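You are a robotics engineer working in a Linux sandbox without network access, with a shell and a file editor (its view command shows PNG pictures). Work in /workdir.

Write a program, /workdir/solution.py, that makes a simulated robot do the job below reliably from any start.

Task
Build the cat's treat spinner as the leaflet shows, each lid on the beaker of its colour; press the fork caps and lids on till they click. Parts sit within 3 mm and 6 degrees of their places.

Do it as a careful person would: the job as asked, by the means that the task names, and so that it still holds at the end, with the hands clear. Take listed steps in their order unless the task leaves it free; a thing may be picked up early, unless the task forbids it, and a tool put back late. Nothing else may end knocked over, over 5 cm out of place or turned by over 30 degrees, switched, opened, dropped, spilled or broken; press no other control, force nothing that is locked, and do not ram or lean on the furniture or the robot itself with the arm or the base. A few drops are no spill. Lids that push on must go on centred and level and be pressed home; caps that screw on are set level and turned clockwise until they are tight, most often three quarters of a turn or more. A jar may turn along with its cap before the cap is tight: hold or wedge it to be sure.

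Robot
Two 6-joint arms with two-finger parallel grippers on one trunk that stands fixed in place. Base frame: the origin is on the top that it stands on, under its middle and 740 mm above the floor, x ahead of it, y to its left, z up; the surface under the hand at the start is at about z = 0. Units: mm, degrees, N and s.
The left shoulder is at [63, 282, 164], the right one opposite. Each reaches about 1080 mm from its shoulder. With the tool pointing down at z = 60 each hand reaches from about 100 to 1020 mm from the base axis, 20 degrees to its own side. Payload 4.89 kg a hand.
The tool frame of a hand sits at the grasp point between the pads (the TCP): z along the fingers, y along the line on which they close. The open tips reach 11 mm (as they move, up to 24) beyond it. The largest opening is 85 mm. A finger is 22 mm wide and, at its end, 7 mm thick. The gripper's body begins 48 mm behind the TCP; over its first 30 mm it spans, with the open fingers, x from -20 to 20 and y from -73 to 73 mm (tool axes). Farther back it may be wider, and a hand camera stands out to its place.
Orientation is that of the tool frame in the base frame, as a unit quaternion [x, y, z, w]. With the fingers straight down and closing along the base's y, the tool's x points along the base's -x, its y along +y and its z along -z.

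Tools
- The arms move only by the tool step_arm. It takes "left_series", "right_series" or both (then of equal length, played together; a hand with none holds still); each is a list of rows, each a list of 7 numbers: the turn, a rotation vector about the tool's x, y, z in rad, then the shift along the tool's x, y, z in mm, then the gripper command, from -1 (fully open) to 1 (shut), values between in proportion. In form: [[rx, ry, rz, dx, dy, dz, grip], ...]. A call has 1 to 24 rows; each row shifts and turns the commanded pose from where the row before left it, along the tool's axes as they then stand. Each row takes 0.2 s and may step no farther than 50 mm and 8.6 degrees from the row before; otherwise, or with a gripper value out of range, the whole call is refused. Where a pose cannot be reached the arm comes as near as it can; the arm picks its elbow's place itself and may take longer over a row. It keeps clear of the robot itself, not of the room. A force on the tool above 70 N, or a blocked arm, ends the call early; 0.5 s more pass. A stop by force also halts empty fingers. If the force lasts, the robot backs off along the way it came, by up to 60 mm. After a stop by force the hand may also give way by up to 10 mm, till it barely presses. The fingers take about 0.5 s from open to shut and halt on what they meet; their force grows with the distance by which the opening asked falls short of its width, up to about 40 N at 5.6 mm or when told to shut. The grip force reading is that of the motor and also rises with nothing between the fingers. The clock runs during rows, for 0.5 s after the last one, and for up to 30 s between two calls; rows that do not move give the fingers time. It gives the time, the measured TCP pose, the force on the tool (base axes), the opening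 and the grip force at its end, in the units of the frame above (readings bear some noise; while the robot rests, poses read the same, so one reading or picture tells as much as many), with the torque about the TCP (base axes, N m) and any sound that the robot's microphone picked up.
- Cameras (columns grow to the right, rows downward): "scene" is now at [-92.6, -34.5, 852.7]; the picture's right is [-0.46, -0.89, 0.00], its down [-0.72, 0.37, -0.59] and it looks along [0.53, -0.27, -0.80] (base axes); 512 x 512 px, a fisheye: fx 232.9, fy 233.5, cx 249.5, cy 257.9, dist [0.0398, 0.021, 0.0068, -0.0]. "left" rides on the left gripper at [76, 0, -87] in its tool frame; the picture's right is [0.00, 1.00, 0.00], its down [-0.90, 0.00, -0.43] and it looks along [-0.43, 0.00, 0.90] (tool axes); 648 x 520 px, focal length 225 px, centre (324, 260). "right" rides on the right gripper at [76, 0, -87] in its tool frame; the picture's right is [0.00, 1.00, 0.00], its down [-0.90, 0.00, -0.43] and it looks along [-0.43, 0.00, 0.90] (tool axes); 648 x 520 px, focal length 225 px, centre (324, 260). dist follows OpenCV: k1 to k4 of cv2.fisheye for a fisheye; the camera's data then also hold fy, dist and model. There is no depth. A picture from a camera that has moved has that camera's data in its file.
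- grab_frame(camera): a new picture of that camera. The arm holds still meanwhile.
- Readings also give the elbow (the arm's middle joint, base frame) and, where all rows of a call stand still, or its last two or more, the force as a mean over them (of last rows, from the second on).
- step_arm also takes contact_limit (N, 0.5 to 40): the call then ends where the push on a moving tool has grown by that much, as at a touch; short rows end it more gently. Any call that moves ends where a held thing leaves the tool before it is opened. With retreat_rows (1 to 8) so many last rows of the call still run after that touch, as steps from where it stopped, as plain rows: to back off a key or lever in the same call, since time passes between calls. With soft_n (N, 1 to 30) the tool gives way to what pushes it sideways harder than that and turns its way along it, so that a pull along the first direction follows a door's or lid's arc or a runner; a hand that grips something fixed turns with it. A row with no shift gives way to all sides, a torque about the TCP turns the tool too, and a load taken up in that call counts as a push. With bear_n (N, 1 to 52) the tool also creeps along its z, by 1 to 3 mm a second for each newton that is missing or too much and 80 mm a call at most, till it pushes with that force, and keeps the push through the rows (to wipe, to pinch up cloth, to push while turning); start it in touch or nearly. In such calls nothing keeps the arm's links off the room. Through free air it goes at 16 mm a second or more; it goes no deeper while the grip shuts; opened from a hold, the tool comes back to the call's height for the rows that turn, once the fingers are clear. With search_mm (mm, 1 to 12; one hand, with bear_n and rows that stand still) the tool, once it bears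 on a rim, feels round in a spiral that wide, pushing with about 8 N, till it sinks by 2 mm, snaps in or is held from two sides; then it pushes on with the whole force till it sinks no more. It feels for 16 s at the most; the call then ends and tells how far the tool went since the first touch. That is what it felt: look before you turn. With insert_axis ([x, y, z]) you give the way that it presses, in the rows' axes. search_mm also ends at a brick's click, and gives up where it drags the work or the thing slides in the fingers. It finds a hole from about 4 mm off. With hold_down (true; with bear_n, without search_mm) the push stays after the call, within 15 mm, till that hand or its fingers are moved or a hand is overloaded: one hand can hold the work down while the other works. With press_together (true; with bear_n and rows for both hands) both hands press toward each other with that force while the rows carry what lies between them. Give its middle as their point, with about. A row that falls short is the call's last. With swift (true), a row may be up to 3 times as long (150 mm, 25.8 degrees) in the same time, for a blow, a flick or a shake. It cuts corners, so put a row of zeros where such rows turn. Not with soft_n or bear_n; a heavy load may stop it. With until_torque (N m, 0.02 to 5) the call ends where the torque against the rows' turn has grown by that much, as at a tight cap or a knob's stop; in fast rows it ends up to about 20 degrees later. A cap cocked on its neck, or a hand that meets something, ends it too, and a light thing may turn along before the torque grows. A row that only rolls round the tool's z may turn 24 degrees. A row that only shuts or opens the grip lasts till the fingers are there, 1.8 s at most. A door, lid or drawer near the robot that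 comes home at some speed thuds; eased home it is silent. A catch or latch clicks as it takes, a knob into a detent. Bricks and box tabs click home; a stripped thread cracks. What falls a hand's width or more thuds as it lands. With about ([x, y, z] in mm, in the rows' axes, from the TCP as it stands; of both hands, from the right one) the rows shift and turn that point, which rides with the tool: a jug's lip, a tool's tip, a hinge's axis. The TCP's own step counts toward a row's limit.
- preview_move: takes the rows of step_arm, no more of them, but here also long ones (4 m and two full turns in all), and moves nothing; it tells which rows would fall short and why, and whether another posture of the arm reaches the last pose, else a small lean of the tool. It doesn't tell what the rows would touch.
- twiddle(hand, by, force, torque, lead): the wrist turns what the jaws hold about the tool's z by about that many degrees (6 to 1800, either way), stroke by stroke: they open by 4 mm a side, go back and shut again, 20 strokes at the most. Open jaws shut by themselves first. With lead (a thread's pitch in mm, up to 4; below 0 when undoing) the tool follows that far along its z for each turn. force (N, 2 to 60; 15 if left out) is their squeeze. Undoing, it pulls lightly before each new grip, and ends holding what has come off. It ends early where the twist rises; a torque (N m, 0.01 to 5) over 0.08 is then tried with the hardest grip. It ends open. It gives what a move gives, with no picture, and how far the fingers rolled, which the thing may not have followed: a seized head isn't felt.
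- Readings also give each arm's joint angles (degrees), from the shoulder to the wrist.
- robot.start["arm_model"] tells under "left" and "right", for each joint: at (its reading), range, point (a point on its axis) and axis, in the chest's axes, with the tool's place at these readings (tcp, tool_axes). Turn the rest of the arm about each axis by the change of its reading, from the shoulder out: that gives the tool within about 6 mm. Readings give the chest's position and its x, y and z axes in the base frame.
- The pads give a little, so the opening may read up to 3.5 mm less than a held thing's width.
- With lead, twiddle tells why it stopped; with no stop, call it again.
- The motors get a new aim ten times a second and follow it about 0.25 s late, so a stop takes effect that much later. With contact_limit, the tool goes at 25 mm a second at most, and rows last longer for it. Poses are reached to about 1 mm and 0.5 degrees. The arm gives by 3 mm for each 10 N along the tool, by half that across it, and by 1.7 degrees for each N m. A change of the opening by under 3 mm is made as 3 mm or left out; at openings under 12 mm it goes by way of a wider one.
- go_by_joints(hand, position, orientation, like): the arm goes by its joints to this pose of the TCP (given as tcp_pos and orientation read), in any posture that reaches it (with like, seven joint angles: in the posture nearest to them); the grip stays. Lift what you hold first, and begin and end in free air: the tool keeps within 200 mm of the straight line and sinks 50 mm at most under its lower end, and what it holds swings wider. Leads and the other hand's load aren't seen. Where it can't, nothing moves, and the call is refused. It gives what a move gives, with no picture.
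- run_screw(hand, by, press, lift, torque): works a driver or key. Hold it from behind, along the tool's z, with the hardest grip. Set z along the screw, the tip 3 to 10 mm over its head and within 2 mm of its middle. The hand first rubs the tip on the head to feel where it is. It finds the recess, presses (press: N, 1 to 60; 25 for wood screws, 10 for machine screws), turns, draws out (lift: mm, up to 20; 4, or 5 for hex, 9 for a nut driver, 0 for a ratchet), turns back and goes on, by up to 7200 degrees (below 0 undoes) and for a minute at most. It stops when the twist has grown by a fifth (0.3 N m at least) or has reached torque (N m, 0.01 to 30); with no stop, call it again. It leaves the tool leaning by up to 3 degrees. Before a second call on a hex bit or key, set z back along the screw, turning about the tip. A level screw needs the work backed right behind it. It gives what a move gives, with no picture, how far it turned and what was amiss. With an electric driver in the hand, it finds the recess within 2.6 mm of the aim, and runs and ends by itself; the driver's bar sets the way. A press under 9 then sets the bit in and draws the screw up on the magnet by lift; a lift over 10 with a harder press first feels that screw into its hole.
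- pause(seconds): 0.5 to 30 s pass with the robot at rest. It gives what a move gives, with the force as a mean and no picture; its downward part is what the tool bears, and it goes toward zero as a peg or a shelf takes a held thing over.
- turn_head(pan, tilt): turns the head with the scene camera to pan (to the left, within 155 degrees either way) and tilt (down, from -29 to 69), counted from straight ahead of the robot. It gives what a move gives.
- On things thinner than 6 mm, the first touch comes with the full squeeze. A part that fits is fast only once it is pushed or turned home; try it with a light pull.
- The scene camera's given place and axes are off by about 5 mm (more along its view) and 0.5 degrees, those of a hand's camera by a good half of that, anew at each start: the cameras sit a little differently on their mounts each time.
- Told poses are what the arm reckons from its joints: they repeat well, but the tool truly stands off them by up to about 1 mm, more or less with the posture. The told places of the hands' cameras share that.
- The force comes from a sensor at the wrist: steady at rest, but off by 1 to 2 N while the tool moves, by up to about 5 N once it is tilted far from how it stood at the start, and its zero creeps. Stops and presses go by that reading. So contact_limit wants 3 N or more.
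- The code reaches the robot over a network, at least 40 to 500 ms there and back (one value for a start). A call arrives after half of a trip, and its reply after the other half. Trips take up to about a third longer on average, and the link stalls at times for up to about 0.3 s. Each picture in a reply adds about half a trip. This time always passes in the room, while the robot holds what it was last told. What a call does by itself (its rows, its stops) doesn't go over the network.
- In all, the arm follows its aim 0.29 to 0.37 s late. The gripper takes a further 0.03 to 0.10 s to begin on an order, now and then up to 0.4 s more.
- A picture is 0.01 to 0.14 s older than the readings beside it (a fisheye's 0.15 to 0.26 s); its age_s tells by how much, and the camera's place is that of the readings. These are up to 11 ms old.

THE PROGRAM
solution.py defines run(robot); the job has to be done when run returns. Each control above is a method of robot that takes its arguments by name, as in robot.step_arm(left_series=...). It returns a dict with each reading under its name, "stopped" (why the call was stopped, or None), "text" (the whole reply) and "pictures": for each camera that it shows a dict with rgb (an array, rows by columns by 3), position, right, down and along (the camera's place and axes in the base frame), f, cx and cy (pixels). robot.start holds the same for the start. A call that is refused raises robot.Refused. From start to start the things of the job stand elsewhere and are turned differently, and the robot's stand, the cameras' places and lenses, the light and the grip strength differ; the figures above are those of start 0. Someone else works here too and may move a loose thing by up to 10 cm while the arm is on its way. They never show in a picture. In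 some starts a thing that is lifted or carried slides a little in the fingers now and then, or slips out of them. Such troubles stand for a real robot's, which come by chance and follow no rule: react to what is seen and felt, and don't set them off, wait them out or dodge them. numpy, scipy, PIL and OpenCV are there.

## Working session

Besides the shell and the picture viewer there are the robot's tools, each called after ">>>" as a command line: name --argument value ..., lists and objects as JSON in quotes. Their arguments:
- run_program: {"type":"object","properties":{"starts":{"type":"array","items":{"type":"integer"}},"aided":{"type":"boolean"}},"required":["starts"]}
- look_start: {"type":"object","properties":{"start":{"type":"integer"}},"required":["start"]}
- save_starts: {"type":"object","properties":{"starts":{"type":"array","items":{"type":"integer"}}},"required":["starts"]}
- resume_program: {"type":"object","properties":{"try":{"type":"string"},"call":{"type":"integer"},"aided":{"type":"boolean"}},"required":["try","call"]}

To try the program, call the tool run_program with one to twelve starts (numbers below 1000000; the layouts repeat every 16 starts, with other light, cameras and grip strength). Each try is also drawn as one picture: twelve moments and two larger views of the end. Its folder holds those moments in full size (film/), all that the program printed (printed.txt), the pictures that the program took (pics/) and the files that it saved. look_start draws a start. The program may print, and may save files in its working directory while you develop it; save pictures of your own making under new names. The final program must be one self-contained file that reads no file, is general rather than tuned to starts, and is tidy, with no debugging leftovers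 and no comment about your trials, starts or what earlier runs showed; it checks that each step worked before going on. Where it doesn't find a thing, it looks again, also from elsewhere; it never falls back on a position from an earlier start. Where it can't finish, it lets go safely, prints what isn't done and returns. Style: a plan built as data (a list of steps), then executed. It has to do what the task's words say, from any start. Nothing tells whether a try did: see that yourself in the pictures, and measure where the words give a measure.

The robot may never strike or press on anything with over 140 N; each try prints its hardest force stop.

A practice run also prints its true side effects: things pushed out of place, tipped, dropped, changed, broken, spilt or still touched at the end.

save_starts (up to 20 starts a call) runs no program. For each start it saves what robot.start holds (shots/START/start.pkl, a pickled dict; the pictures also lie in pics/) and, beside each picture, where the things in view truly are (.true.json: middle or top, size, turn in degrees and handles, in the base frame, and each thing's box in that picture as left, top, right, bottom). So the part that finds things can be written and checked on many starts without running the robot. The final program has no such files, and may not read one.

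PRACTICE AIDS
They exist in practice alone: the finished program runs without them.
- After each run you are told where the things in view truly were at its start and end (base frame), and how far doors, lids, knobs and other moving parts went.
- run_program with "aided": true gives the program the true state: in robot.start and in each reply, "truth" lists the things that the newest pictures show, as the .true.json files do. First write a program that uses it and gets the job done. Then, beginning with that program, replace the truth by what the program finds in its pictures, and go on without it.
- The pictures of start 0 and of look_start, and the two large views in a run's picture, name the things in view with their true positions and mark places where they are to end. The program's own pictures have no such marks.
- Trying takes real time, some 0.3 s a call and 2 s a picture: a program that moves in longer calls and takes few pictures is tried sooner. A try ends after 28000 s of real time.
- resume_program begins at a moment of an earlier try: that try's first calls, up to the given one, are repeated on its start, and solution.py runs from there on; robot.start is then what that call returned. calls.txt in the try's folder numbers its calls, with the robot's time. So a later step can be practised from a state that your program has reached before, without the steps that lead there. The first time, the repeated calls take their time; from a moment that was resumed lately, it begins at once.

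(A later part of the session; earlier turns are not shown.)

```bash
cd /workdir && cat dev/src/00_head.py dev/src/10_geometry.py dev/src/20_arm.py dev/src/30_shapes.py
```

```text
"""Build the cat's treat spinner: trough, uprights, beakers, fork caps and lids go onto its base.

Lengths are in mm, angles in degrees, and poses are 4 x 4 matrices in the robot's base frame.
"""
import itertools
from collections import namedtuple

import cv2
import numpy as np
from scipy.spatial.transform import Rotation

HANDS = ("left", "right")
OTHER = {"left": "right", "right": "left"}


class Trouble(Exception):
    """A step did not go as planned, but may be tried again."""


class Impasse(Exception):
    """The job cannot go on."""
# ---------------------------------------------------------------- geometry

UP = np.array([0.0, 0.0, 1.0])
inverse = np.linalg.inv


def frame(rotation, position):
    pose = np.eye(4)
    pose[:3, :3], pose[:3, 3] = rotation, position
    return pose


def shift(x=0.0, y=0.0, z=0.0):
    return frame(np.eye(3), (x, y, z))


def turn(axis, degrees):
    return frame(Rotation.from_euler(axis, degrees, degrees=True).as_matrix(), 0.0)


def flat(x, y, yaw, z=0.0):
    return shift(x, y, z) @ turn("z", yaw)


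def twist(vector):
    """The pose given by a shift and a rotation vector in degrees."""
    return frame(Rotation.from_rotvec(np.radians(vector[3:6])).as_matrix(), vector[:3])


def untwist(pose):
    return np.r_[pose[:3, 3], Rotation.from_matrix(pose[:3, :3]).as_rotvec(degrees=True)]


def apply(pose, points):
    """Points through one pose, or through each of a stack of poses."""
    points = np.asarray(points, float)
    moved = points @ np.swapaxes(pose[..., :3, :3], -1, -2)
    return moved + (pose[..., None, :3, 3] if points.ndim > 1 else pose[..., :3, 3])


def blend(first, last, share):
    """The pose that lies this share of the way from one pose to another."""
    return first @ twist(share * untwist(inverse(first) @ last))


def yaw_of(pose):
    return np.degrees(np.arctan2(pose[1, 0], pose[0, 0]))


def angle_between(a, b):
    return np.degrees(np.arccos(np.clip(unit(a) @ unit(b), -1, 1)))


def unit(vectors):
    return vectors / np.maximum(np.linalg.norm(vectors, axis=-1, keepdims=True), 1e-9)


def dot(a, b):
    return (a * b).sum(-1)


DOWN = turn("y", 180)


def tool_pose(x, y, z, yaw=0.0, pitch=0.0):
    """Fingers down; the camera trails along the yaw, and the pitch swings the tips forward."""
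    return flat(x, y, yaw, z) @ turn("y", -pitch) @ DOWN


Block = namedtuple("Block", "pose half rounding")


def block_distance(points, block):
    """Signed distance to a box whose upright edges are rounded."""
    local = np.abs((points - block.pose[:3, 3]) @ block.pose[:3, :3]) - block.half
    side = local[..., :2] + block.rounding
    across = (np.linalg.norm(np.maximum(side, 0), axis=-1) + np.minimum(side.max(-1), 0)
              - block.rounding)
    along = local[..., 2]
    outside = np.hypot(np.maximum(across, 0), np.maximum(along, 0))
    return outside + np.minimum(np.maximum(across, along), 0)


def segment_distance(points, start, end):
    span = end - start
    share = np.clip(dot(points - start, span) / np.maximum(dot(span, span), 1e-9), 0, 1)
    return np.linalg.norm(points - start - share[..., None] * span, axis=-1)
# ---------------------------------------------------------------- the robot's shape

MIRROR = {"left": np.array([1.0, -1.0, 1.0]), "right": np.ones(3)}
SHOULDER = np.array([60.0, -420.0, 164.0])
UPPER_ARM, FOREARM, WRIST_SIDEWAYS, WRIST_FORWARD, WRIST_TO_TCP = 425.0, 392.0, 134.0, 100.0, 242.0
JOINT_LOW = np.radians([-150, -88, 14, -60, 20, -173])
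JOINT_HIGH = np.radians([150, 100, 161, 265, 160, 173])
ACROSS_TRUNK = np.radians(115)
LINK_RADIUS = dict(foot=75, column=60, housing=60, upper=50, elbow=55, forearm=38,
                   wrist1=40, wrist2=40, wrist3=40)
LINK_BALLS = dict(housing=5, upper=9, elbow=4, forearm=10, wrist1=4, wrist2=4, wrist3=3)
# The room that the robot keeps between an arm's hand or wrist and the links nearer its foot.
HAND_MARGIN = dict(foot=22, column=26, housing=28, upper=18, forearm=12)
WRIST_MARGIN = dict(column=42, housing=44, upper=42)
ARM_MARGIN, LEAST_ROOM, AMPLE_ROOM, TRAVEL_HEIGHT = 38, 2.0, 6.0, 160.0
WAY_MARGINS = (18.0, 7.0)
MAST = [(np.array([10.0, 0, 0]), np.array([-208.0, 0, 860]), 44.0),
        (np.array([-12.0, 0, 0]), np.array([-12.0, 0, 65]), 58.0)]
FULL_OPENING = 85.0
PAD_HALF = 11.0


def tip_reach(opening):
    """How far the finger tips stand beyond the TCP."""
    return np.sqrt(57.0 ** 2 - (opening / 2 - 6.0) ** 2) - 33.0


def hand_balls(opening):
    """The gripper and its camera as rows of x, y, z and radius in the tool frame."""
    tip, half = tip_reach(opening), opening / 2
    balls = [(0, 0, z, 42) for z in (-100, -125, -150)] + [(78, 0, -95, 25), (50, 0, -112, 25)]
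    balls += [(0, y, -68, 22) for y in (-52, -26, 0, 26, 52)]
    for side in (-1, 1):
        balls += [(x, side * (half + 3.5), tip - 3.5, 3.5) for x in (-8, 0, 8)]
        balls += [(x, side * (half + 5), tip - 13, 5.5) for x in (-6, 6)]
        balls += [(x, side * (half + 9), tip - 26, 9) for x in (-4, 4)]
        balls += [(x, side * (half + 13), tip - 46, 14) for x in (-5, 5)]
        balls += [(0, side * 36, -90, 27)]
    return np.array(balls, float)


def joints_for(hand, poses):
    """The elbow-up joint angles (rad) for a stack of tool poses; NaN where there are none."""
    poses, mirror = np.asarray(poses), MIRROR[hand]
    x, z = poses[:, :3, 0] * mirror, poses[:, :3, 2] * mirror
    wrist = poses[:, :3, 3] * mirror - SHOULDER - WRIST_TO_TCP * z
    with np.errstate(invalid="ignore"):
        pan = (np.arctan2(wrist[:, 1], wrist[:, 0])
               - np.arcsin(WRIST_SIDEWAYS / np.hypot(wrist[:, 0], wrist[:, 1])))
        ahead = np.c_[np.cos(pan), np.sin(pan), 0 * pan]
        inward = np.cross(UP, ahead)
        axis = unit(np.cross(z, inward))
        joint = wrist - WRIST_FORWARD * axis
        out, high = dot(joint, ahead), joint[:, 2]
        elbow = np.arccos((out ** 2 + high ** 2 - UPPER_ARM ** 2 - FOREARM ** 2)
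                          / (2 * UPPER_ARM * FOREARM))
        lift = np.arctan2(out, high) - np.arctan2(FOREARM * np.sin(elbow),
                                                  UPPER_ARM + FOREARM * np.cos(elbow))
        nod = lift + elbow - np.arctan2(-axis[:, 2], dot(axis, ahead))
        swing = np.arccos(dot(z, inward))
        roll = np.arctan2(dot(np.cross(-axis, x), z), dot(-axis, x))
    return np.c_[pan, lift, elbow, nod, swing, roll]


def skeleton(hand, joints):
    """For a stack of joint angles: the tool poses, and the two ends of each link."""
    pan, lift, elbow, nod, swing, roll = np.asarray(joints).T[..., None]
    ahead = np.c_[np.cos(pan), np.sin(pan), 0 * pan]
    inward, up = np.cross(UP, ahead), UP + 0 * pan
    bend = UPPER_ARM * (np.sin(lift) * ahead + np.cos(lift) * up)
    end = bend + FOREARM * (np.sin(lift + elbow) * ahead + np.cos(lift + elbow) * up)
    axis = np.cos(lift + elbow - nod) * ahead - np.sin(lift + elbow - nod) * up
    z = np.cos(swing) * inward + np.sin(swing) * np.cross(inward, axis)
    x = -np.cos(roll) * axis - np.sin(roll) * np.cross(z, axis)
    side = end + WRIST_SIDEWAYS * inward
    wrist = side + WRIST_FORWARD * axis
    links = dict(foot=(-164 * up, -130 * up), column=(-100 * up, 20 * up),
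                 housing=(38 * inward, 158 * inward), upper=(138 * inward, 138 * inward + bend),
                 elbow=(bend + 27 * inward, bend + 147 * inward),
                 forearm=(bend + 7 * inward, end + 7 * inward), wrist1=(end - 6 * inward, side),
                 wrist2=(side - 10 * axis, wrist + 10 * axis), wrist3=(wrist - 20 * z, wrist + 60 * z))
    mirror = MIRROR[hand]
    poses = np.tile(np.eye(4), (len(pan), 1, 1))
    poses[:, :3, 0], poses[:, :3, 2] = x * mirror, z * mirror
    poses[:, :3, 1] = np.cross(z * mirror, x * mirror)
    poses[:, :3, 3] = (wrist + WRIST_TO_TCP * z + SHOULDER) * mirror
    return poses, {name: [(p + SHOULDER) * mirror for p in ends] for name, ends in links.items()}


def link_balls(links, names):
    """Centres and radii of balls that fill the named links."""
    centres = [links[n][0] + share * (links[n][1] - links[n][0])
               for n in names for share in np.linspace(0, 1, LINK_BALLS[n])]
    radii = [LINK_RADIUS[n] for n in names for _ in range(LINK_BALLS[n])]
    return np.stack(centres, 1), np.array(radii, float)


def arm_capsules(hand, pose, opening):
    """One arm with its hand, as (start, end, radius) capsules."""
    links = skeleton(hand, joints_for(hand, [pose]))[1]
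    capsules = [(a[0], b[0], LINK_RADIUS[name]) for name, (a, b) in links.items()]
    half = opening / 2 + 10
    parts = [((0, 0, -150), (0, 0, -100), 42), ((0, -52, -68), (0, 52, -68), 24),
             ((50, 0, -112), (78, 0, -95), 25)]
    parts += [((0, y, -45), (0, y, 10), 16) for y in (-half, half)]
    return capsules + [(apply(pose, a), apply(pose, b), radius) for a, b, radius in parts]


class Space:
    """What one arm has to keep clear of, given its opening and the load in its fingers."""

    def __init__(self, hand, opening, blocks, capsules, load=None):
        self.hand, self.blocks, self.capsules = hand, blocks, capsules
        self.balls = hand_balls(opening)
        self.load = np.zeros((0, 4)) if load is None else load

    def clearance(self, joints):
        """For each posture: the room left to the robot itself, to the things, and to the table."""
        joints = np.atleast_2d(joints)
        allowed = ((joints > JOINT_LOW) & (joints < JOINT_HIGH)).all(1)
        allowed &= joints[:, 0] + 0.75 * joints[:, 1] < ACROSS_TRUNK
        own, things, table = np.full((3, len(joints)), -99.0)
        if not allowed.any():
            return own, things, table
        poses, links = skeleton(self.hand, joints[allowed])
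        carried = np.vstack([self.balls, self.load])
        tool = apply(poses, carried[:, :3]), carried[:, 3]
        wrist = link_balls(links, ("wrist1", "wrist2", "wrist3"))
        arm = link_balls(links, ("housing", "upper", "elbow", "forearm"))
        centres = np.concatenate([tool[0], wrist[0], arm[0]], 1)
        radii = np.concatenate([tool[1], wrist[1], arm[1]])
        gaps = [segment_distance(centres, a, b) - radii - r for a, b, r in self.capsules]
        for (points, sizes), margins in ((tool, HAND_MARGIN), (wrist, WRIST_MARGIN)):
            gaps += [segment_distance(points, links[n][0][:, None], links[n][1][:, None])
                     - sizes - LINK_RADIUS[n] - margin for n, margin in margins.items()]
        own[allowed] = np.concatenate(gaps, 1).min(1)
        things[allowed] = np.min([(block_distance(centres, b) - radii).min(1) for b in self.blocks], 0)
        table[allowed] = (centres[..., 2] - radii).min(1)
        return own, things, table

    def room(self, poses):
        """For each tool pose, the least room left; under LEAST_ROOM it should not be taken."""
        own, things, table = self.clearance(joints_for(self.hand, poses))
        return np.minimum.reduce([things, LEAST_ROOM + own / 2, 2.5 * table])

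    def way_up(self, pose):
        """Poses that lead up to the height of travel, or as far as there is room: straight up if
        that is clear, else slanting back along the fingers."""
        carried = np.vstack([self.balls, self.load])
        rise = TRAVEL_HEIGHT - (apply(pose, carried[:, :3])[:, 2] - carried[:, 3]).min()
        if rise < 5:
            return [pose]
        back = pose[:3, 2] * (1, 1, 0) / min(pose[2, 2], -0.5)
        ways = []
        for slant in (0, 0.5, 1):
            way = [shift(*(height * (UP + slant * back))) @ pose
                   for height in np.linspace(0, rise, int(rise / 12) + 2)]
            room = self.room(way)
            ways.append(way[:np.cumprod(room >= min(room[0] - 0.3, LEAST_ROOM)).sum()])
        return max(ways, key=len)

    def route(self, first, last):
        """Tool poses along a clear way between two poses, straight in the joints; or None."""
        return next(filter(None, (self._route(first, last, margin) for margin in WAY_MARGINS)), None)

    def _route(self, first, last, margin):
        start, goal = joints_for(self.hand, [first, last])
        own, things = self._gaps([start, goal])
        if min(own[1], things[1]) < 0:
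            return None
        least = min(own[0] - 1, 0)
        margins = np.minimum(things - 1, margin)

        def line(a, b):
            count = int(np.ceil(np.abs((b - a) * [4, 4, 3, 2, 2, 1]).max() / 0.1)) + 1
            return np.linspace(a, b, count + 1)

        def clear(a, b):
            joints = line(a, b)
            tcp = skeleton(self.hand, joints)[0][:, :3, 3]
            away = [np.linalg.norm(tcp - end[:3, 3], axis=1) for end in (first, last)]
            wanted = np.minimum(margin, np.minimum(margins[0] + 0.1 * away[0],
                                                   margins[1] + 0.1 * away[1]))
            gaps = self._gaps(joints)
            return (gaps[0] >= least).all() and (gaps[1] >= wanted).all()

        stops = self._stops(first, last, start, goal, margin)
        for way in self._ways(start, goal, stops, clear):
            joints = np.vstack([line(a, b)[1:] for a, b in zip(way, way[1:])])
            return list(skeleton(self.hand, joints)[0][:-1]) + [last]
        return None

    def _gaps(self, joints):
        own, things, table = self.clearance(joints)
        return own, np.minimum(things, table)

    def _stops(self, first, last, start, goal, margin):
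        """Clear postures through which a way may lead, the shortest detours first."""
        rng = np.random.default_rng(0)
        poses = [shift(z=rise) @ end for end in (first, last) for rise in (30, 70, 120, 180)]
        for _ in range(160):
            place = first[:3, 3] + rng.random() * (last - first)[:3, 3] + rng.normal(0, 120, 3)
            poses.append(tool_pose(place[0], place[1], rng.uniform(260, 450)))
        stops = joints_for(self.hand, poses)
        stops[8:, 5] = start[5] + rng.uniform(-0.1, 1.1, len(stops) - 8) * (goal[5] - start[5])
        own, things = self._gaps(stops)
        stops = stops[(own > 0) & (things > margin)]
        weights = np.array([4, 4, 3, 2, 2, 1])
        detour = sum(np.linalg.norm((stops - end) * weights, axis=1) for end in (start, goal))
        return stops[np.argsort(detour)][:50]

    @staticmethod
    def _ways(start, goal, stops, clear):
        """Clear ways through no, one or two stops."""
        if clear(start, goal):
            yield [start, goal]
        after_start, before_goal = [], []
        for stop in stops:
            leaves, arrives = clear(start, stop), clear(stop, goal)
            if leaves and arrives:
                yield [start, stop, goal]
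            after_start += [stop] * int(leaves)
            before_goal += [stop] * int(arrives)
        for a, b in itertools.product(after_start[:12], before_goal[:12]):
            if clear(a, b):
                yield [start, a, b, goal]
# ---------------------------------------------------------------- the things and their shapes

COLOURS = ("red", "yellow", "blue")
SOCKETS_X, SOCKETS_Y, RECESS_Y = 86.1 * np.array([-1.5, -0.5, 0.5, 1.5]), 30.0, -46.0
BASE_TOP, PIN_HEIGHT = 27.0, 56.0
ALL_FACES, MOST_FACES = ("side", "top", "bottom"), 34


def oblong(length, width, x=0.0, y=0.0):
    return np.array([(-1, -1), (1, -1), (1, 1), (-1, 1)]) * (length / 2, width / 2) + (x, y)


def circle(radius, corners=24):
    angles = np.arange(corners) * 2 * np.pi / corners
    return radius * np.c_[np.cos(angles), np.sin(angles)]


class Prism:
    """A convex outline drawn up along z, with a paint on some of its faces.

    Its edges are rows of a point, the edge's direction and, for both faces that meet there, the
    normal (zero if unpainted) and the way into the face. A clockwise outline makes a hole.
    """

    def __init__(self, outline, low, high, paint, faces=ALL_FACES, pose=np.eye(4)):
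        here = np.c_[outline, np.zeros(len(outline))]
        spans = np.roll(here, -1, 0) - here
        along = unit(spans)
        out = np.cross(along, UP)
        side, top, bottom = (float(face in faces) for face in ALL_FACES)
        rows = []
        for i, corner in enumerate(here):
            rows += self._edge(corner + high * UP, spans[i], side * out[i], top * UP, -UP, -out[i])
            rows += self._edge(corner + low * UP, spans[i], side * out[i], -bottom * UP, UP, -out[i])
            rows += self._edge(corner + low * UP, (high - low) * UP, side * out[i],
                               side * out[i - 1], along[i], -along[i - 1])
        rotation, origin = pose[:3, :3], pose[:3, 3]
        self.paint, self.edges = paint, np.array(rows) @ rotation.T
        self.edges[:, 0] += origin
        self.corners = apply(pose, np.vstack([here + low * UP, here + high * UP]))
        normals = np.vstack([out, UP, -UP]) @ rotation.T
        offsets = np.r_[dot(out, here), high, -low] + normals @ origin
        self.planes = np.resize(np.c_[normals, offsets], (MOST_FACES, 4))

    @staticmethod
    def _edge(start, span, *faces):
        length = np.linalg.norm(span)
        count = int(np.clip(length / 3 if length < 60 else length / 12, 1, 16))
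        return [(start + span * (k + 1) / (count + 1), span / length, *faces) for k in range(count)]


class Shape:
    """What a kind of thing looks like, the room it takes up, and the ways in which it can rest.

    Its marks tell its two ends apart: rows of a face's normal and of two points on that face that
    differ in tone.
    """

    def __init__(self, prisms, blocks, rests, yaws, marks=()):
        self.marks = np.array(marks, float).reshape(-1, 3, 3)
        self.prisms, self.blocks, self.rests, self.yaws = prisms, blocks, rests, yaws
        self.edges = np.vstack([p.edges for p in prisms])
        self.edge_paints = np.concatenate([[p.paint] * len(p.edges) for p in prisms])
        self.planes = np.array([p.planes for p in prisms])
        self.paints = np.array([p.paint for p in prisms])
        self.corners = np.vstack([p.corners for p in prisms])
        self.middle = (self.corners.min(0) + self.corners.max(0)) / 2
        self.radius = np.linalg.norm(self.corners - self.middle, axis=1).max()

    def probes(self):
        """Points just within the shape, which show its paints, and points just outside it, which
        do not: a list of (paint, points, weight)."""
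        groups, depth = [], 2.0 + self.radius / 60
        paints = sorted(set(self.paints) - {"white"})
        for paint in paints:
            edges = self.edges[self.edge_paints == paint]
            out = unit(edges[:, 2] + edges[:, 3])
            around = edges[:, 0] + 2.2 * depth * out
            gap = np.min([block_distance(around, block) for block in self.blocks], axis=0)
            groups += [(paint, edges[:, 0] - depth * out, 1 / len(paints)),
                       (paint, around[gap > depth], -1 / len(paints))]
        return groups

    def outline(self, count=60):
        """Some points that span the shape."""
        points = np.vstack([self.corners, self.edges[:, 0]])
        chosen = [0]
        gaps = np.full(len(points), np.inf)
        while len(chosen) < count:
            gaps = np.minimum(gaps, np.linalg.norm(points - points[chosen[-1]], axis=1))
            chosen.append(gaps.argmax())
        return points[chosen]

    def hits(self, eye, rays):
        """At which multiple of its length each ray enters each prism; infinite where it misses."""
        speed = np.einsum("pk,sfk->psf", rays, self.planes[..., :3])
        times = (self.planes[..., 3] - self.planes[..., :3] @ eye) / np.where(speed, speed, 1e-12)
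        enters = np.where(speed < 0, times, -np.inf).max(2)
        leaves = np.where(speed >= 0, times, np.inf).min(2)
        return np.where((enters < leaves) & (leaves > 0), enters, np.inf)

    def resting(self, rotation, x=0.0, y=0.0, support=0.0):
        """The pose with this rotation that has the middle over x, y and stands on the support."""
        place = np.array([x, y, 0]) - rotation[:3, :3] @ self.middle
        place[2] = support - (self.corners @ rotation[2, :3]).min()
        return frame(rotation[:3, :3], place)


def slab(length, width, low, high, rounding=0.0):
    return Block(shift(z=(low + high) / 2), np.array([length, width, high - low]) / 2, rounding)


def beaker_shape(colour):
    axle = shift(z=PIN_HEIGHT) @ turn("y", 90)
    prisms = [Prism(circle(25), 0, 79, "bare", ("side", "bottom")),
              Prism(circle(25, 32), 79, 80, "white", ("top",)),
              Prism(circle(22, 32)[::-1], 79, 80, "white", ("top",)),
              Prism(circle(25.6), 48, 64, colour, ("side",))]
    for end in (axle, turn("z", 180) @ axle):
        prisms += [Prism(circle(6.5, 12), 25, 33, colour, pose=end),
                   Prism(circle(4, 12), 33, 41, colour, pose=end)]
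    blocks = [slab(50, 50, 0, 80, 25), slab(83, 12, PIN_HEIGHT - 6, PIN_HEIGHT + 6)]
    lying = [turn("x", 90) @ turn("z", roll) for roll in (-28, 0, 28)]
    return Shape(prisms, blocks, [np.eye(4)] + lying + [turn("x", 180)], range(0, 180, 10))


def plain_shape(outline, height, paint, yaw_step, rounding=0.0):
    rests = [np.eye(4), turn("x", 90), turn("y", 90)]
    blocks = [slab(*np.ptp(outline, axis=0), 0, height, rounding)]
    return Shape([Prism(outline, 0, height, paint)], blocks, rests, range(0, 180, yaw_step))


def trough_shape():
    outline = np.vstack([oblong(197, 50), oblong(200, 47)])[[0, 1, 5, 6, 2, 3, 7, 4]]
    prisms = [Prism(outline, 0, 22, "teal"), Prism(oblong(195, 45)[::-1], 21, 22, "white", ("top",))]
    return Shape(prisms, [slab(200, 50, 0, 22)], [np.eye(4), turn("x", 90)], range(0, 180, 5))


def upright_shape():
    prisms = [Prism(oblong(18, 30), 0, 95, "light")]
    prisms += [Prism(oblong(18, 10.4, 0, y), 95, 113, "light") for y in (-9.8, 9.8)]
    prisms += [Prism(oblong(18, 9.2, -104)[::-1], 8, 9, "white", ("top",), turn("z", yaw) @ turn("y", 90))
               for yaw in (0, 180)]
    rests = [np.eye(4), turn("x", 90), turn("y", 90), turn("x", 180)]
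    marks = [((side, 0, 0), (9 * side, 0, z), (9 * side, y, z))
             for side in (-1, 1) for y in (-10, 10) for z in (100, 104, 108)]
    marks += [(UP, (x, 0, 113), (x, y, 113)) for x in (-4, 0, 4) for y in (-10, 10)]
    return Shape(prisms, [slab(18, 30, 0, 113)], rests, range(0, 180, 12), marks)


def base_shape():
    outlines = [oblong(320, 170), oblong(202, 52, 0, RECESS_Y)[::-1]]
    outlines += [oblong(18.5, 30.4, x, SOCKETS_Y)[::-1] for x in SOCKETS_X]
    prisms = [Prism(outline, 0, BASE_TOP, "bright", ("top",)) for outline in outlines]
    return Shape(prisms, [slab(320, 170, 0, BASE_TOP)], [np.eye(4)], range(0, 360, 3))


def leaflet_shape():
    sheet = shift(y=-96.5) @ turn("x", -26.8)
    blocks = [Block(sheet @ shift(0, 30, 148.5), np.array([210, 30, 148.5]), 0.0),
              Block(shift(0, 55, 100), np.array([210, 45, 100]), 0.0), slab(420, 193, 0, 6)]
    prisms = [Prism(oblong(420, 3, 0, 1.5), 0, 297, "bare", pose=sheet),
              Prism(oblong(420, 193), 0, 2, "bare")]
    return Shape(prisms, blocks, [np.eye(4)], range(0, 360, 3))


class Thing:
    """Something on the table. Its pose is None while it is not found, and near tells where it was
    lost; its seat is its pose on the base once it is built in."""

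    def __init__(self, kind, shape, colour=None):
        self.kind, self.shape, self.colour = kind, shape, colour
        self.name = f"{colour} {kind}" if colour else kind
        self.pose = self.near = self.seat = None

    @property
    def middle(self):
        return apply(self.pose, self.shape.middle)

    def blocks(self):
        return [Block(self.pose @ b.pose, b.half, b.rounding) for b in self.shape.blocks]


def make_things():
    upright, cap = upright_shape(), plain_shape(oblong(24, 36.8), 17, "dark", 15)
    things = [Thing("base", base_shape()), Thing("leaflet", leaflet_shape()),
              Thing("trough", trough_shape())]
    things += [Thing("lid", plain_shape(circle(28.4, 32), 16, colour, 30, 28.4), colour)
               for colour in COLOURS]
    things += [Thing("beaker", beaker_shape(colour), colour) for colour in COLOURS]
    return things + [Thing("upright", upright) for _ in range(4)] + [Thing("cap", cap) for _ in range(4)]
```

```bash
cd /workdir && cat dev/src/40_view.py dev/src/42_fit.py dev/src/44_find.py
```

```text
# ---------------------------------------------------------------- pictures

CAMERA_MOUNT = twist(np.array([76.35, 0.0, -86.6, -19.99, -19.99, 88.36]))
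GRIPPER_ROW, MASK_STEP = 420, 4


def ramp(values, zero, one):
    return np.clip((values - zero) / (one - zero), 0, 1)


def wood_nearby(colours, wood):
    """The colour of the wood round each pixel, as a smooth map."""
    def spread(image):
        small = cv2.resize(image.astype(np.float32), None, fx=0.125, fy=0.125,
                           interpolation=cv2.INTER_AREA)
        return cv2.resize(cv2.GaussianBlur(small, (0, 0), 3), wood.shape[::-1])

    usual = np.median(colours[wood], axis=0)
    return (spread(colours * wood[..., None]) + 0.05 * usual) / (spread(wood) + 0.05)[..., None]


def paint_maps(rgb, clear):
    """How much each pixel looks like each paint, judged against the wood of the table."""
    logs = np.log(cv2.GaussianBlur(rgb.astype(np.float32), (0, 0), 0.7) + 8)
    colours = np.dstack([logs[..., 0] - logs[..., 1], logs[..., 2] - logs[..., 1], logs.mean(2)])
    warm, cool, level = colours.transpose(2, 0, 1)
    wood = clear & (warm > 0.08) & (warm < 0.5) & (cool < -0.1) & (cool > -1.1) & (level > 3.6)
    wood = wood if wood.sum() > 500 else clear
    warm, cool, level = (colours - np.median(colours[wood], axis=0)).transpose(2, 0, 1)
    wood = wood & (np.abs(cool - 0.3 * level + 0.17) < 0.29) & (np.abs(warm - 0.06) < 0.13)
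    warm, cool, level = (colours - wood_nearby(colours, wood if wood.any() else clear)).transpose(2, 0, 1)
    pale = cool - 0.3 * np.maximum(level, -1.2)
    maps = dict(red=ramp(warm, 0.25, 0.55), blue=ramp(cool, 0.5, 0.7) * ramp(warm, -0.25, -0.45),
                teal=ramp(warm, -0.28, -0.48) * ramp(cool, 0.7, 0.55),
                yellow=ramp(pale, -0.22, -0.55) * ramp(warm, 0.12, 0.05))
    coloured = np.maximum.reduce(list(maps.values()))
    other = ramp(np.maximum(pale, -1.5 * warm), 0.06, 0.17)
    dark = ramp(cool - 0.5 * level, 0.3, 0.46) * ramp(level, 0.35, 0.15)
    maps.update(bare=np.maximum(coloured, other), light=other * (1 - coloured) * (1 - dark),
                dark=other * (1 - coloured) * dark, bright=level / 0.45)
    tint = np.dstack([warm + 0.17, 0 * warm, cool - 0.32])
    maps["white"] = (level + tint.min(2) - tint.mean(2)) / 0.3
    around = cv2.morphologyEx(np.ascontiguousarray(level), cv2.MORPH_CLOSE, np.ones((25, 25)))
    maps["hole"] = ramp(around - level, 0.35, 0.9) * ramp(cool, 0.25, 0.12) * (1 - coloured)
    return {name: values.astype(np.float32) for name, values in maps.items()}


class View:
    """A picture from a hand's camera; mounts holds how far each camera is off its told place."""

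    def __init__(self, picture, hand, mounts, opening, capsules):
        axes = np.c_[picture["right"], picture["down"], picture["along"]]
        self.told = frame(Rotation.from_matrix(axes).as_matrix(), picture["position"])
        self.tool = self.told @ inverse(CAMERA_MOUNT)
        self.hand, self.mounts, self.rgb = hand, mounts, picture["rgb"]
        self.focal, self.centre = picture["f"], np.array([picture["cx"], picture["cy"]]) - 0.5
        self.clear = self._clear_of_robot(opening, capsules)
        self.paint = paint_maps(self.rgb, self.clear > 0)
        self.tones = cv2.GaussianBlur(self.rgb.astype(np.float32), (0, 0), 0.6)

    @property
    def pose(self):
        return self.told @ self.mounts[self.hand]

    def project(self, points):
        local = apply(inverse(self.pose), points)
        return self.centre + self.focal * local[..., :2] / np.maximum(local[..., 2:], 1.0)

    def sees(self, pixels):
        """Whether these pixels lie in the picture and show no part of the robot."""
        return sample(self.clear, pixels, cv2.INTER_NEAREST) > 0

    def _clear_of_robot(self, opening, capsules):
        height, width = self.rgb.shape[:2]
        pixels = np.dstack(np.meshgrid(np.arange(0, width, MASK_STEP), np.arange(0, height, MASK_STEP)))
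        slopes = (pixels + (MASK_STEP - 1) / 2 - self.centre) / self.focal
        rays = unit(np.dstack([slopes, np.ones(pixels.shape[:2])])).astype(np.float32)
        balls = [(centre, radius + 8) for start, end, radius in capsules for centre in
                 np.linspace(start, end, int(2 * np.linalg.norm(end - start) / radius) + 2)]
        centres = apply(inverse(self.pose), [centre for centre, _ in balls])
        tangents = dot(centres, centres) - np.array([radius for _, radius in balls]) ** 2
        near = tangents > 0
        hidden = (rays @ centres[near].T.astype(np.float32) > np.sqrt(tangents[near])).any(2)
        clear = cv2.resize((~hidden).view(np.uint8), (width, height), interpolation=cv2.INTER_NEAREST)
        half, tip = opening / 2, tip_reach(opening)
        pad = [(x, y, z) for x in (-12, 12) for y in (half - 0.5, half + 8) for z in (tip + 1, tip - 38)]
        links = [(x, y, z) for x, sides, z in ((14, (half - 2, half + 24), tip - 40),
                                               (20, (12, 46 + half / 1.5), -62))
                 for x in (-x, x) for y in sides]
        for corners, side in itertools.product((pad, links), (-1, 1)):
            self._blank(clear, apply(self.tool, np.multiply(corners, (1, side, 1))))
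        clear[GRIPPER_ROW:] = clear[:4] = clear[:, :4] = clear[:, -4:] = 0
        return clear

    def keep_to_table(self, low, high):
        """Disregard the pixels that look past the table."""
        pixels = np.dstack(np.meshgrid(*map(np.arange, self.clear.shape[::-1])))
        rays = np.dstack([(pixels - self.centre) / self.focal, np.ones(self.clear.shape)]) @ self.pose[:3, :3].T
        spots = self.pose[:2, 3] - rays[..., :2] * self.pose[2, 3] / np.minimum(rays[..., 2:], -1e-3)
        self.clear[~((spots > low + 8) & (spots < high - 8)).all(2)] = 0

    def _blank(self, mask, corners):
        pixels = np.clip(self.project(corners), -2e4, 2e4).round().astype(np.int32)
        cv2.fillConvexPoly(mask, cv2.convexHull(pixels), 0)

    def clear_of(self, things):
        """The pixels that show neither the robot nor these things."""
        clear = self.clear.copy()
        for thing in things:
            for prism in thing.shape.prisms:
                self._blank(clear, apply(thing.pose, prism.corners))
        return cv2.erode(clear, np.ones((5, 5)))


def sample(image, pixels, method=cv2.INTER_LINEAR):
    """The image's values at rows of pixel places."""
    places = np.clip(pixels, -1e4, 1e4).astype(np.float32).reshape(len(pixels), -1, 2)
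    values = cv2.remap(image, places, None, method)
    return values.reshape(pixels.shape[:-1] + image.shape[2:])
# ---------------------------------------------------------------- fitting shapes to pictures

Match = namedtuple("Match", "points slopes misses weights")
Body = namedtuple("Body", "things pivot slack")
ON_TABLE, ANYHOW = np.array([20, 20, 0, 0, 0, 20.0]), np.array([20, 20, 20, 20, 20, 20.0])
MOUNT_SLACK = np.array([4, 4, 4, 0.5, 0.5, 0.5])
SEARCH_STEP, EDGE_SPAN = 0.5, 3


def open_edges(view, thing, scene):
    """The places where the thing's paints should be seen to end: points, paints, pixels, and the
    direction in the picture from outside the paint to inside."""
    edges, eye = thing.shape.edges, view.pose[:3, 3]
    facing = dot(edges[:, 2:4], apply(inverse(thing.pose), eye) - edges[:, :1]) > 0
    border = facing[:, 0] != facing[:, 1]
    edges, paints = edges[border], thing.shape.edge_paints[border]
    inward = np.where(facing[border, :1], edges[:, 4], edges[:, 5]) @ thing.pose[:3, :3].T
    points = apply(thing.pose, edges[:, 0])
    across = unit(np.cross(edges[:, 1] @ thing.pose[:3, :3].T, points - eye))
    across *= np.sign(dot(across, inward))[:, None]
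    pixels = view.project(points)
    tangents = view.project(points + 0.1 * edges[:, 1] @ thing.pose[:3, :3].T) - pixels
    normals = unit(tangents[:, ::-1] * (-1, 1))
    normals *= np.sign(dot(normals, view.project(points + 0.1 * across) - pixels))[:, None]
    if not len(points):
        return points, paints, pixels, normals
    seen = view.sees(pixels + 2 * normals) & view.sees(pixels - 2 * normals)
    gap = 1.5 * np.linalg.norm(points - eye, axis=1, keepdims=True) / view.focal
    for other in scene:
        seen[seen] = ~spoils(other, thing, eye, points[seen], (gap * across)[seen], paints[seen])
    return points[seen], paints[seen], pixels[seen], normals[seen]


def spoils(other, thing, eye, points, inward, paints):
    """Which of a thing's edge points the other thing hides, or backs with a like paint."""
    spoilt = np.zeros(len(points), bool)
    near = np.linalg.norm(np.cross(unit(points - eye), other.middle - eye), axis=1) < other.shape.radius + 4
    if not near.any() or other is thing and other.kind == "base":
        return spoilt
    local, paints = inverse(other.pose), paints[near, None]
    start = apply(local, eye)
    outer, inner = (other.shape.hits(start, apply(local, points[near] + side * inward[near]) - start)
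                    for side in (-1, 0 if other is thing else 1))
    solid = other.shape.paints[None]
    alike = ((solid == paints) | (paints == "bare") | (paints == "bright")
             | (paints == "light") & (solid == "bare")) & (solid != "bright") & (solid != "white")
    nearest = inner if other is thing else np.minimum(outer, inner)
    hidden = nearest < 1 - 2 / np.linalg.norm(points[near] - eye, axis=1, keepdims=True)
    spoilt[near] = (hidden | alike & np.isfinite(outer)).any(1)
    return spoilt


def match_edges(view, thing, scene, reach):
    """For each open edge point, the edge that the picture shows within so many pixels of it."""
    points, paints, pixels, normals = open_edges(view, thing, scene)
    if not len(points):
        return Match(points, points, np.zeros(0), np.zeros(0))
    count = int(reach / SEARCH_STEP) + 1
    offsets = SEARCH_STEP * np.arange(-count - EDGE_SPAN, count + EDGE_SPAN + 1)
    lines = pixels[:, None] + offsets[:, None] * normals[:, None]
    paint = np.zeros(lines.shape[:2], np.float32)
    for name in set(paints):
        paint[paints == name] = sample(view.paint[name], lines[paints == name])
    rise = np.clip(paint[:, 2 * EDGE_SPAN:] - paint[:, :-2 * EDGE_SPAN], 0, 1)
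    colours = sample(view.tones, lines)[:, EDGE_SPAN - 1:1 - EDGE_SPAN]
    change = np.linalg.norm(colours[:, 2:] - colours[:, :-2], axis=2)
    offsets = offsets[EDGE_SPAN:-EDGE_SPAN]
    peaks = (change[:, 1:-1] >= change[:, :-2]) & (change[:, 1:-1] >= change[:, 2:])
    merit = peaks * (rise * np.sqrt(change) / (1 + 0.5 * (offsets / reach) ** 2))[:, 1:-1]
    rows, best = np.arange(len(points)), merit.argmax(1) + 1
    before, peak, after = (change[rows, best + k] for k in (-1, 0, 1))
    fraction = np.clip(0.5 * (before - after) / np.minimum(before - 2 * peak + after, -1e-6), -1, 1)
    weights = (merit.max(1) > 0) * ramp(rise[rows, best], 0.12, 0.5)
    local = apply(inverse(view.pose), points)
    slopes = np.c_[normals, -dot(normals, local[:, :2]) / local[:, 2]] * view.focal / local[:, 2:]
    return Match(points, slopes @ view.pose[:3, :3].T, offsets[best] + SEARCH_STEP * fraction, weights)


def leverage(match, pivot):
    """How many pixels each matched point moves for a twist about the pivot."""
    turning = np.radians(np.cross(match.points - pivot[:3, 3], match.slopes))
    return np.c_[match.slopes @ pivot[:3, :3], turning @ pivot[:3, :3]]


def loose(thing, slack=ON_TABLE):
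    return Body([thing], shift(*thing.middle), slack)


def fit(views, bodies, scene, reaches=(6, 4, 2.5, 2), calibrate=False):
    """Move each body, within its slack, till its edges lie on those of the pictures. With
    calibrate, the cameras' mounts are corrected too. Returns how far each unknown is in doubt."""
    hands = sorted({view.hand for view in views}) if calibrate else []
    slack = np.concatenate([body.slack for body in bodies] + [MOUNT_SLACK] * len(hands))
    moved, stiffness = np.zeros(len(slack)), np.diag(1 / np.maximum(slack, 1e-4) ** 2)
    for reach in reaches:
        tables, misses, weights = [], [], []
        for view, (b, body) in itertools.product(views, enumerate(bodies)):
            for thing in body.things:
                match = match_edges(view, thing, scene, reach)
                table = np.zeros((len(match.points), len(slack) // 6, 6))
                table[:, b] = leverage(match, body.pivot)
                if calibrate:
                    table[:, len(bodies) + hands.index(view.hand)] = -leverage(match, view.pose)
                tables.append(table.reshape(-1, len(slack)))
                misses.append(match.misses)
                weights.append(match.weights)
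        table, misses, weights = np.vstack(tables), np.concatenate(misses), np.concatenate(weights)
        change = np.zeros(len(slack))
        for scale in np.geomspace(reach / 2, reach / 5, 5):
            trusted = table.T * weights / (1 + ((misses - table @ change) / scale) ** 2)
            normal = trusted @ table + stiffness
            change = np.linalg.solve(normal, trusted @ misses - stiffness @ moved)
        moved += change
        steps = [twist(step) for step in change.reshape(-1, 6)]
        for body, step in zip(bodies, steps):
            for thing in body.things:
                thing.pose = body.pivot @ step @ inverse(body.pivot) @ thing.pose
        for hand, step in zip(hands, steps[len(bodies):]):
            views[0].mounts[hand] = views[0].mounts[hand] @ step
    return np.sqrt(np.diag(np.linalg.inv(normal))).reshape(-1, 6)


def evidence(views, things, scene):
    """The share of the things' open edges that the pictures bear out, and how many are open."""
    matches = [match_edges(view, thing, scene, 2.5) for view in views for thing in things]
    borne = np.concatenate([m.weights * ramp(np.abs(m.misses), 2.2, 1.0) for m in matches])
    return borne.sum() / (len(borne) + 2), len(borne)


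def mark_contrast(views, thing, pose):
    """How strongly the pictures show the thing's marks where they would be in this pose."""
    normals, points = thing.shape.marks[:, 0] @ pose[:3, :3].T, apply(pose, thing.shape.marks[:, 1:])
    total, count = 0.0, 1e-3
    for view in views:
        sight, pixels = view.pose[:3, 3] - points[:, 0], view.project(points)
        weights = np.maximum(dot(unit(sight), normals) - 0.3, 0) * view.sees(pixels).all(1)
        weights *= (200 / np.linalg.norm(sight, axis=1)) ** 2
        tones = np.log(sample(view.tones, pixels) + 8)
        total, count = total + weights @ np.abs(tones[:, 0] - tones[:, 1]).max(1), count + weights.sum()
    return total / (count + 0.3)
# ---------------------------------------------------------------- searching the pictures

CELL, LAYER, LAYERS = 4.0, 8.0, 17
AGREEMENT = (0.35, 0.85)
Guess = namedtuple("Guess", "score pose")


class Votes:
    """How far the views agree that a paint fills each cell of a grid over part of the table."""

    def __init__(self, views, low, high):
        self.views, self.low = views, np.array(low[:2])
        axes = [np.arange(low[k], high[k], CELL) for k in (0, 1)] + [3 + LAYER * np.arange(LAYERS)]
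        cells = np.stack(np.meshgrid(*axes, indexing="ij"), -1).transpose(2, 0, 1, 3)
        self.size = cells.shape[:3]
        self.pixels = [view.project(cells.reshape(-1, self.size[2], 3)).astype(np.float32)
                       for view in views]

    def grids(self, paints, hiding):
        """A grid for each paint, from the pixels that none of the hiding things covers."""
        sums = {paint: np.zeros(self.pixels[0].shape[:2], np.float32) for paint in paints}
        counts = 0.0
        for view, pixels in zip(self.views, self.pixels):
            clear = view.clear_of(hiding).astype(np.float32)
            counts = counts + cv2.remap(clear, pixels, None, cv2.INTER_NEAREST)
            for paint in paints:
                sums[paint] += cv2.remap(view.paint[paint] * clear, pixels, None, cv2.INTER_LINEAR)
        trust = np.minimum(counts / min(len(self.views), 3), 1)
        return {paint: (trust * ramp(total / np.maximum(counts, 1), *AGREEMENT)).reshape(self.size)
                for paint, total in sums.items()}

    def guesses(self, grids, probes, poses):
        """The places where a thing may stand in one of these poses, the best first."""
        pad = int(max(np.abs(apply(np.array(poses), p)[..., :2]).max() for _, p, _ in probes) / CELL) + 2
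        grids = {paint: np.pad(grid, ((0, 0), (pad, pad), (pad, pad))) for paint, grid in grids.items()}
        _, rows, columns = self.size
        best, which = np.zeros((rows, columns), np.float32), np.zeros((rows, columns), int)
        for index, pose in enumerate(poses):
            score = np.zeros_like(best)
            for paint, points, weight in probes:
                cells = np.round((apply(pose, points) - (0, 0, 3)) / (CELL, CELL, LAYER)).astype(int)
                cells = cells[cells[:, 2] < LAYERS] + (pad, pad, 0)
                total = np.zeros_like(best)
                for (i, j, k), count in zip(*np.unique(np.maximum(cells, 0), axis=0, return_counts=True)):
                    total += grids[paint][k, i:i + rows, j:j + columns] * np.float32(count)
                score += total * np.float32(weight / max(len(cells), 1))
            which[score > best] = index
            best = np.maximum(best, score)
        peaks = np.argwhere((best == cv2.dilate(best, np.ones((9, 9)))) & (best > 0.1))
        return [Guess(best[peak], shift(*(self.low + CELL * np.array(peak))) @ poses[which[peak]])
                for peak in sorted(map(tuple, peaks), key=lambda peak: -best[peak])]
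```

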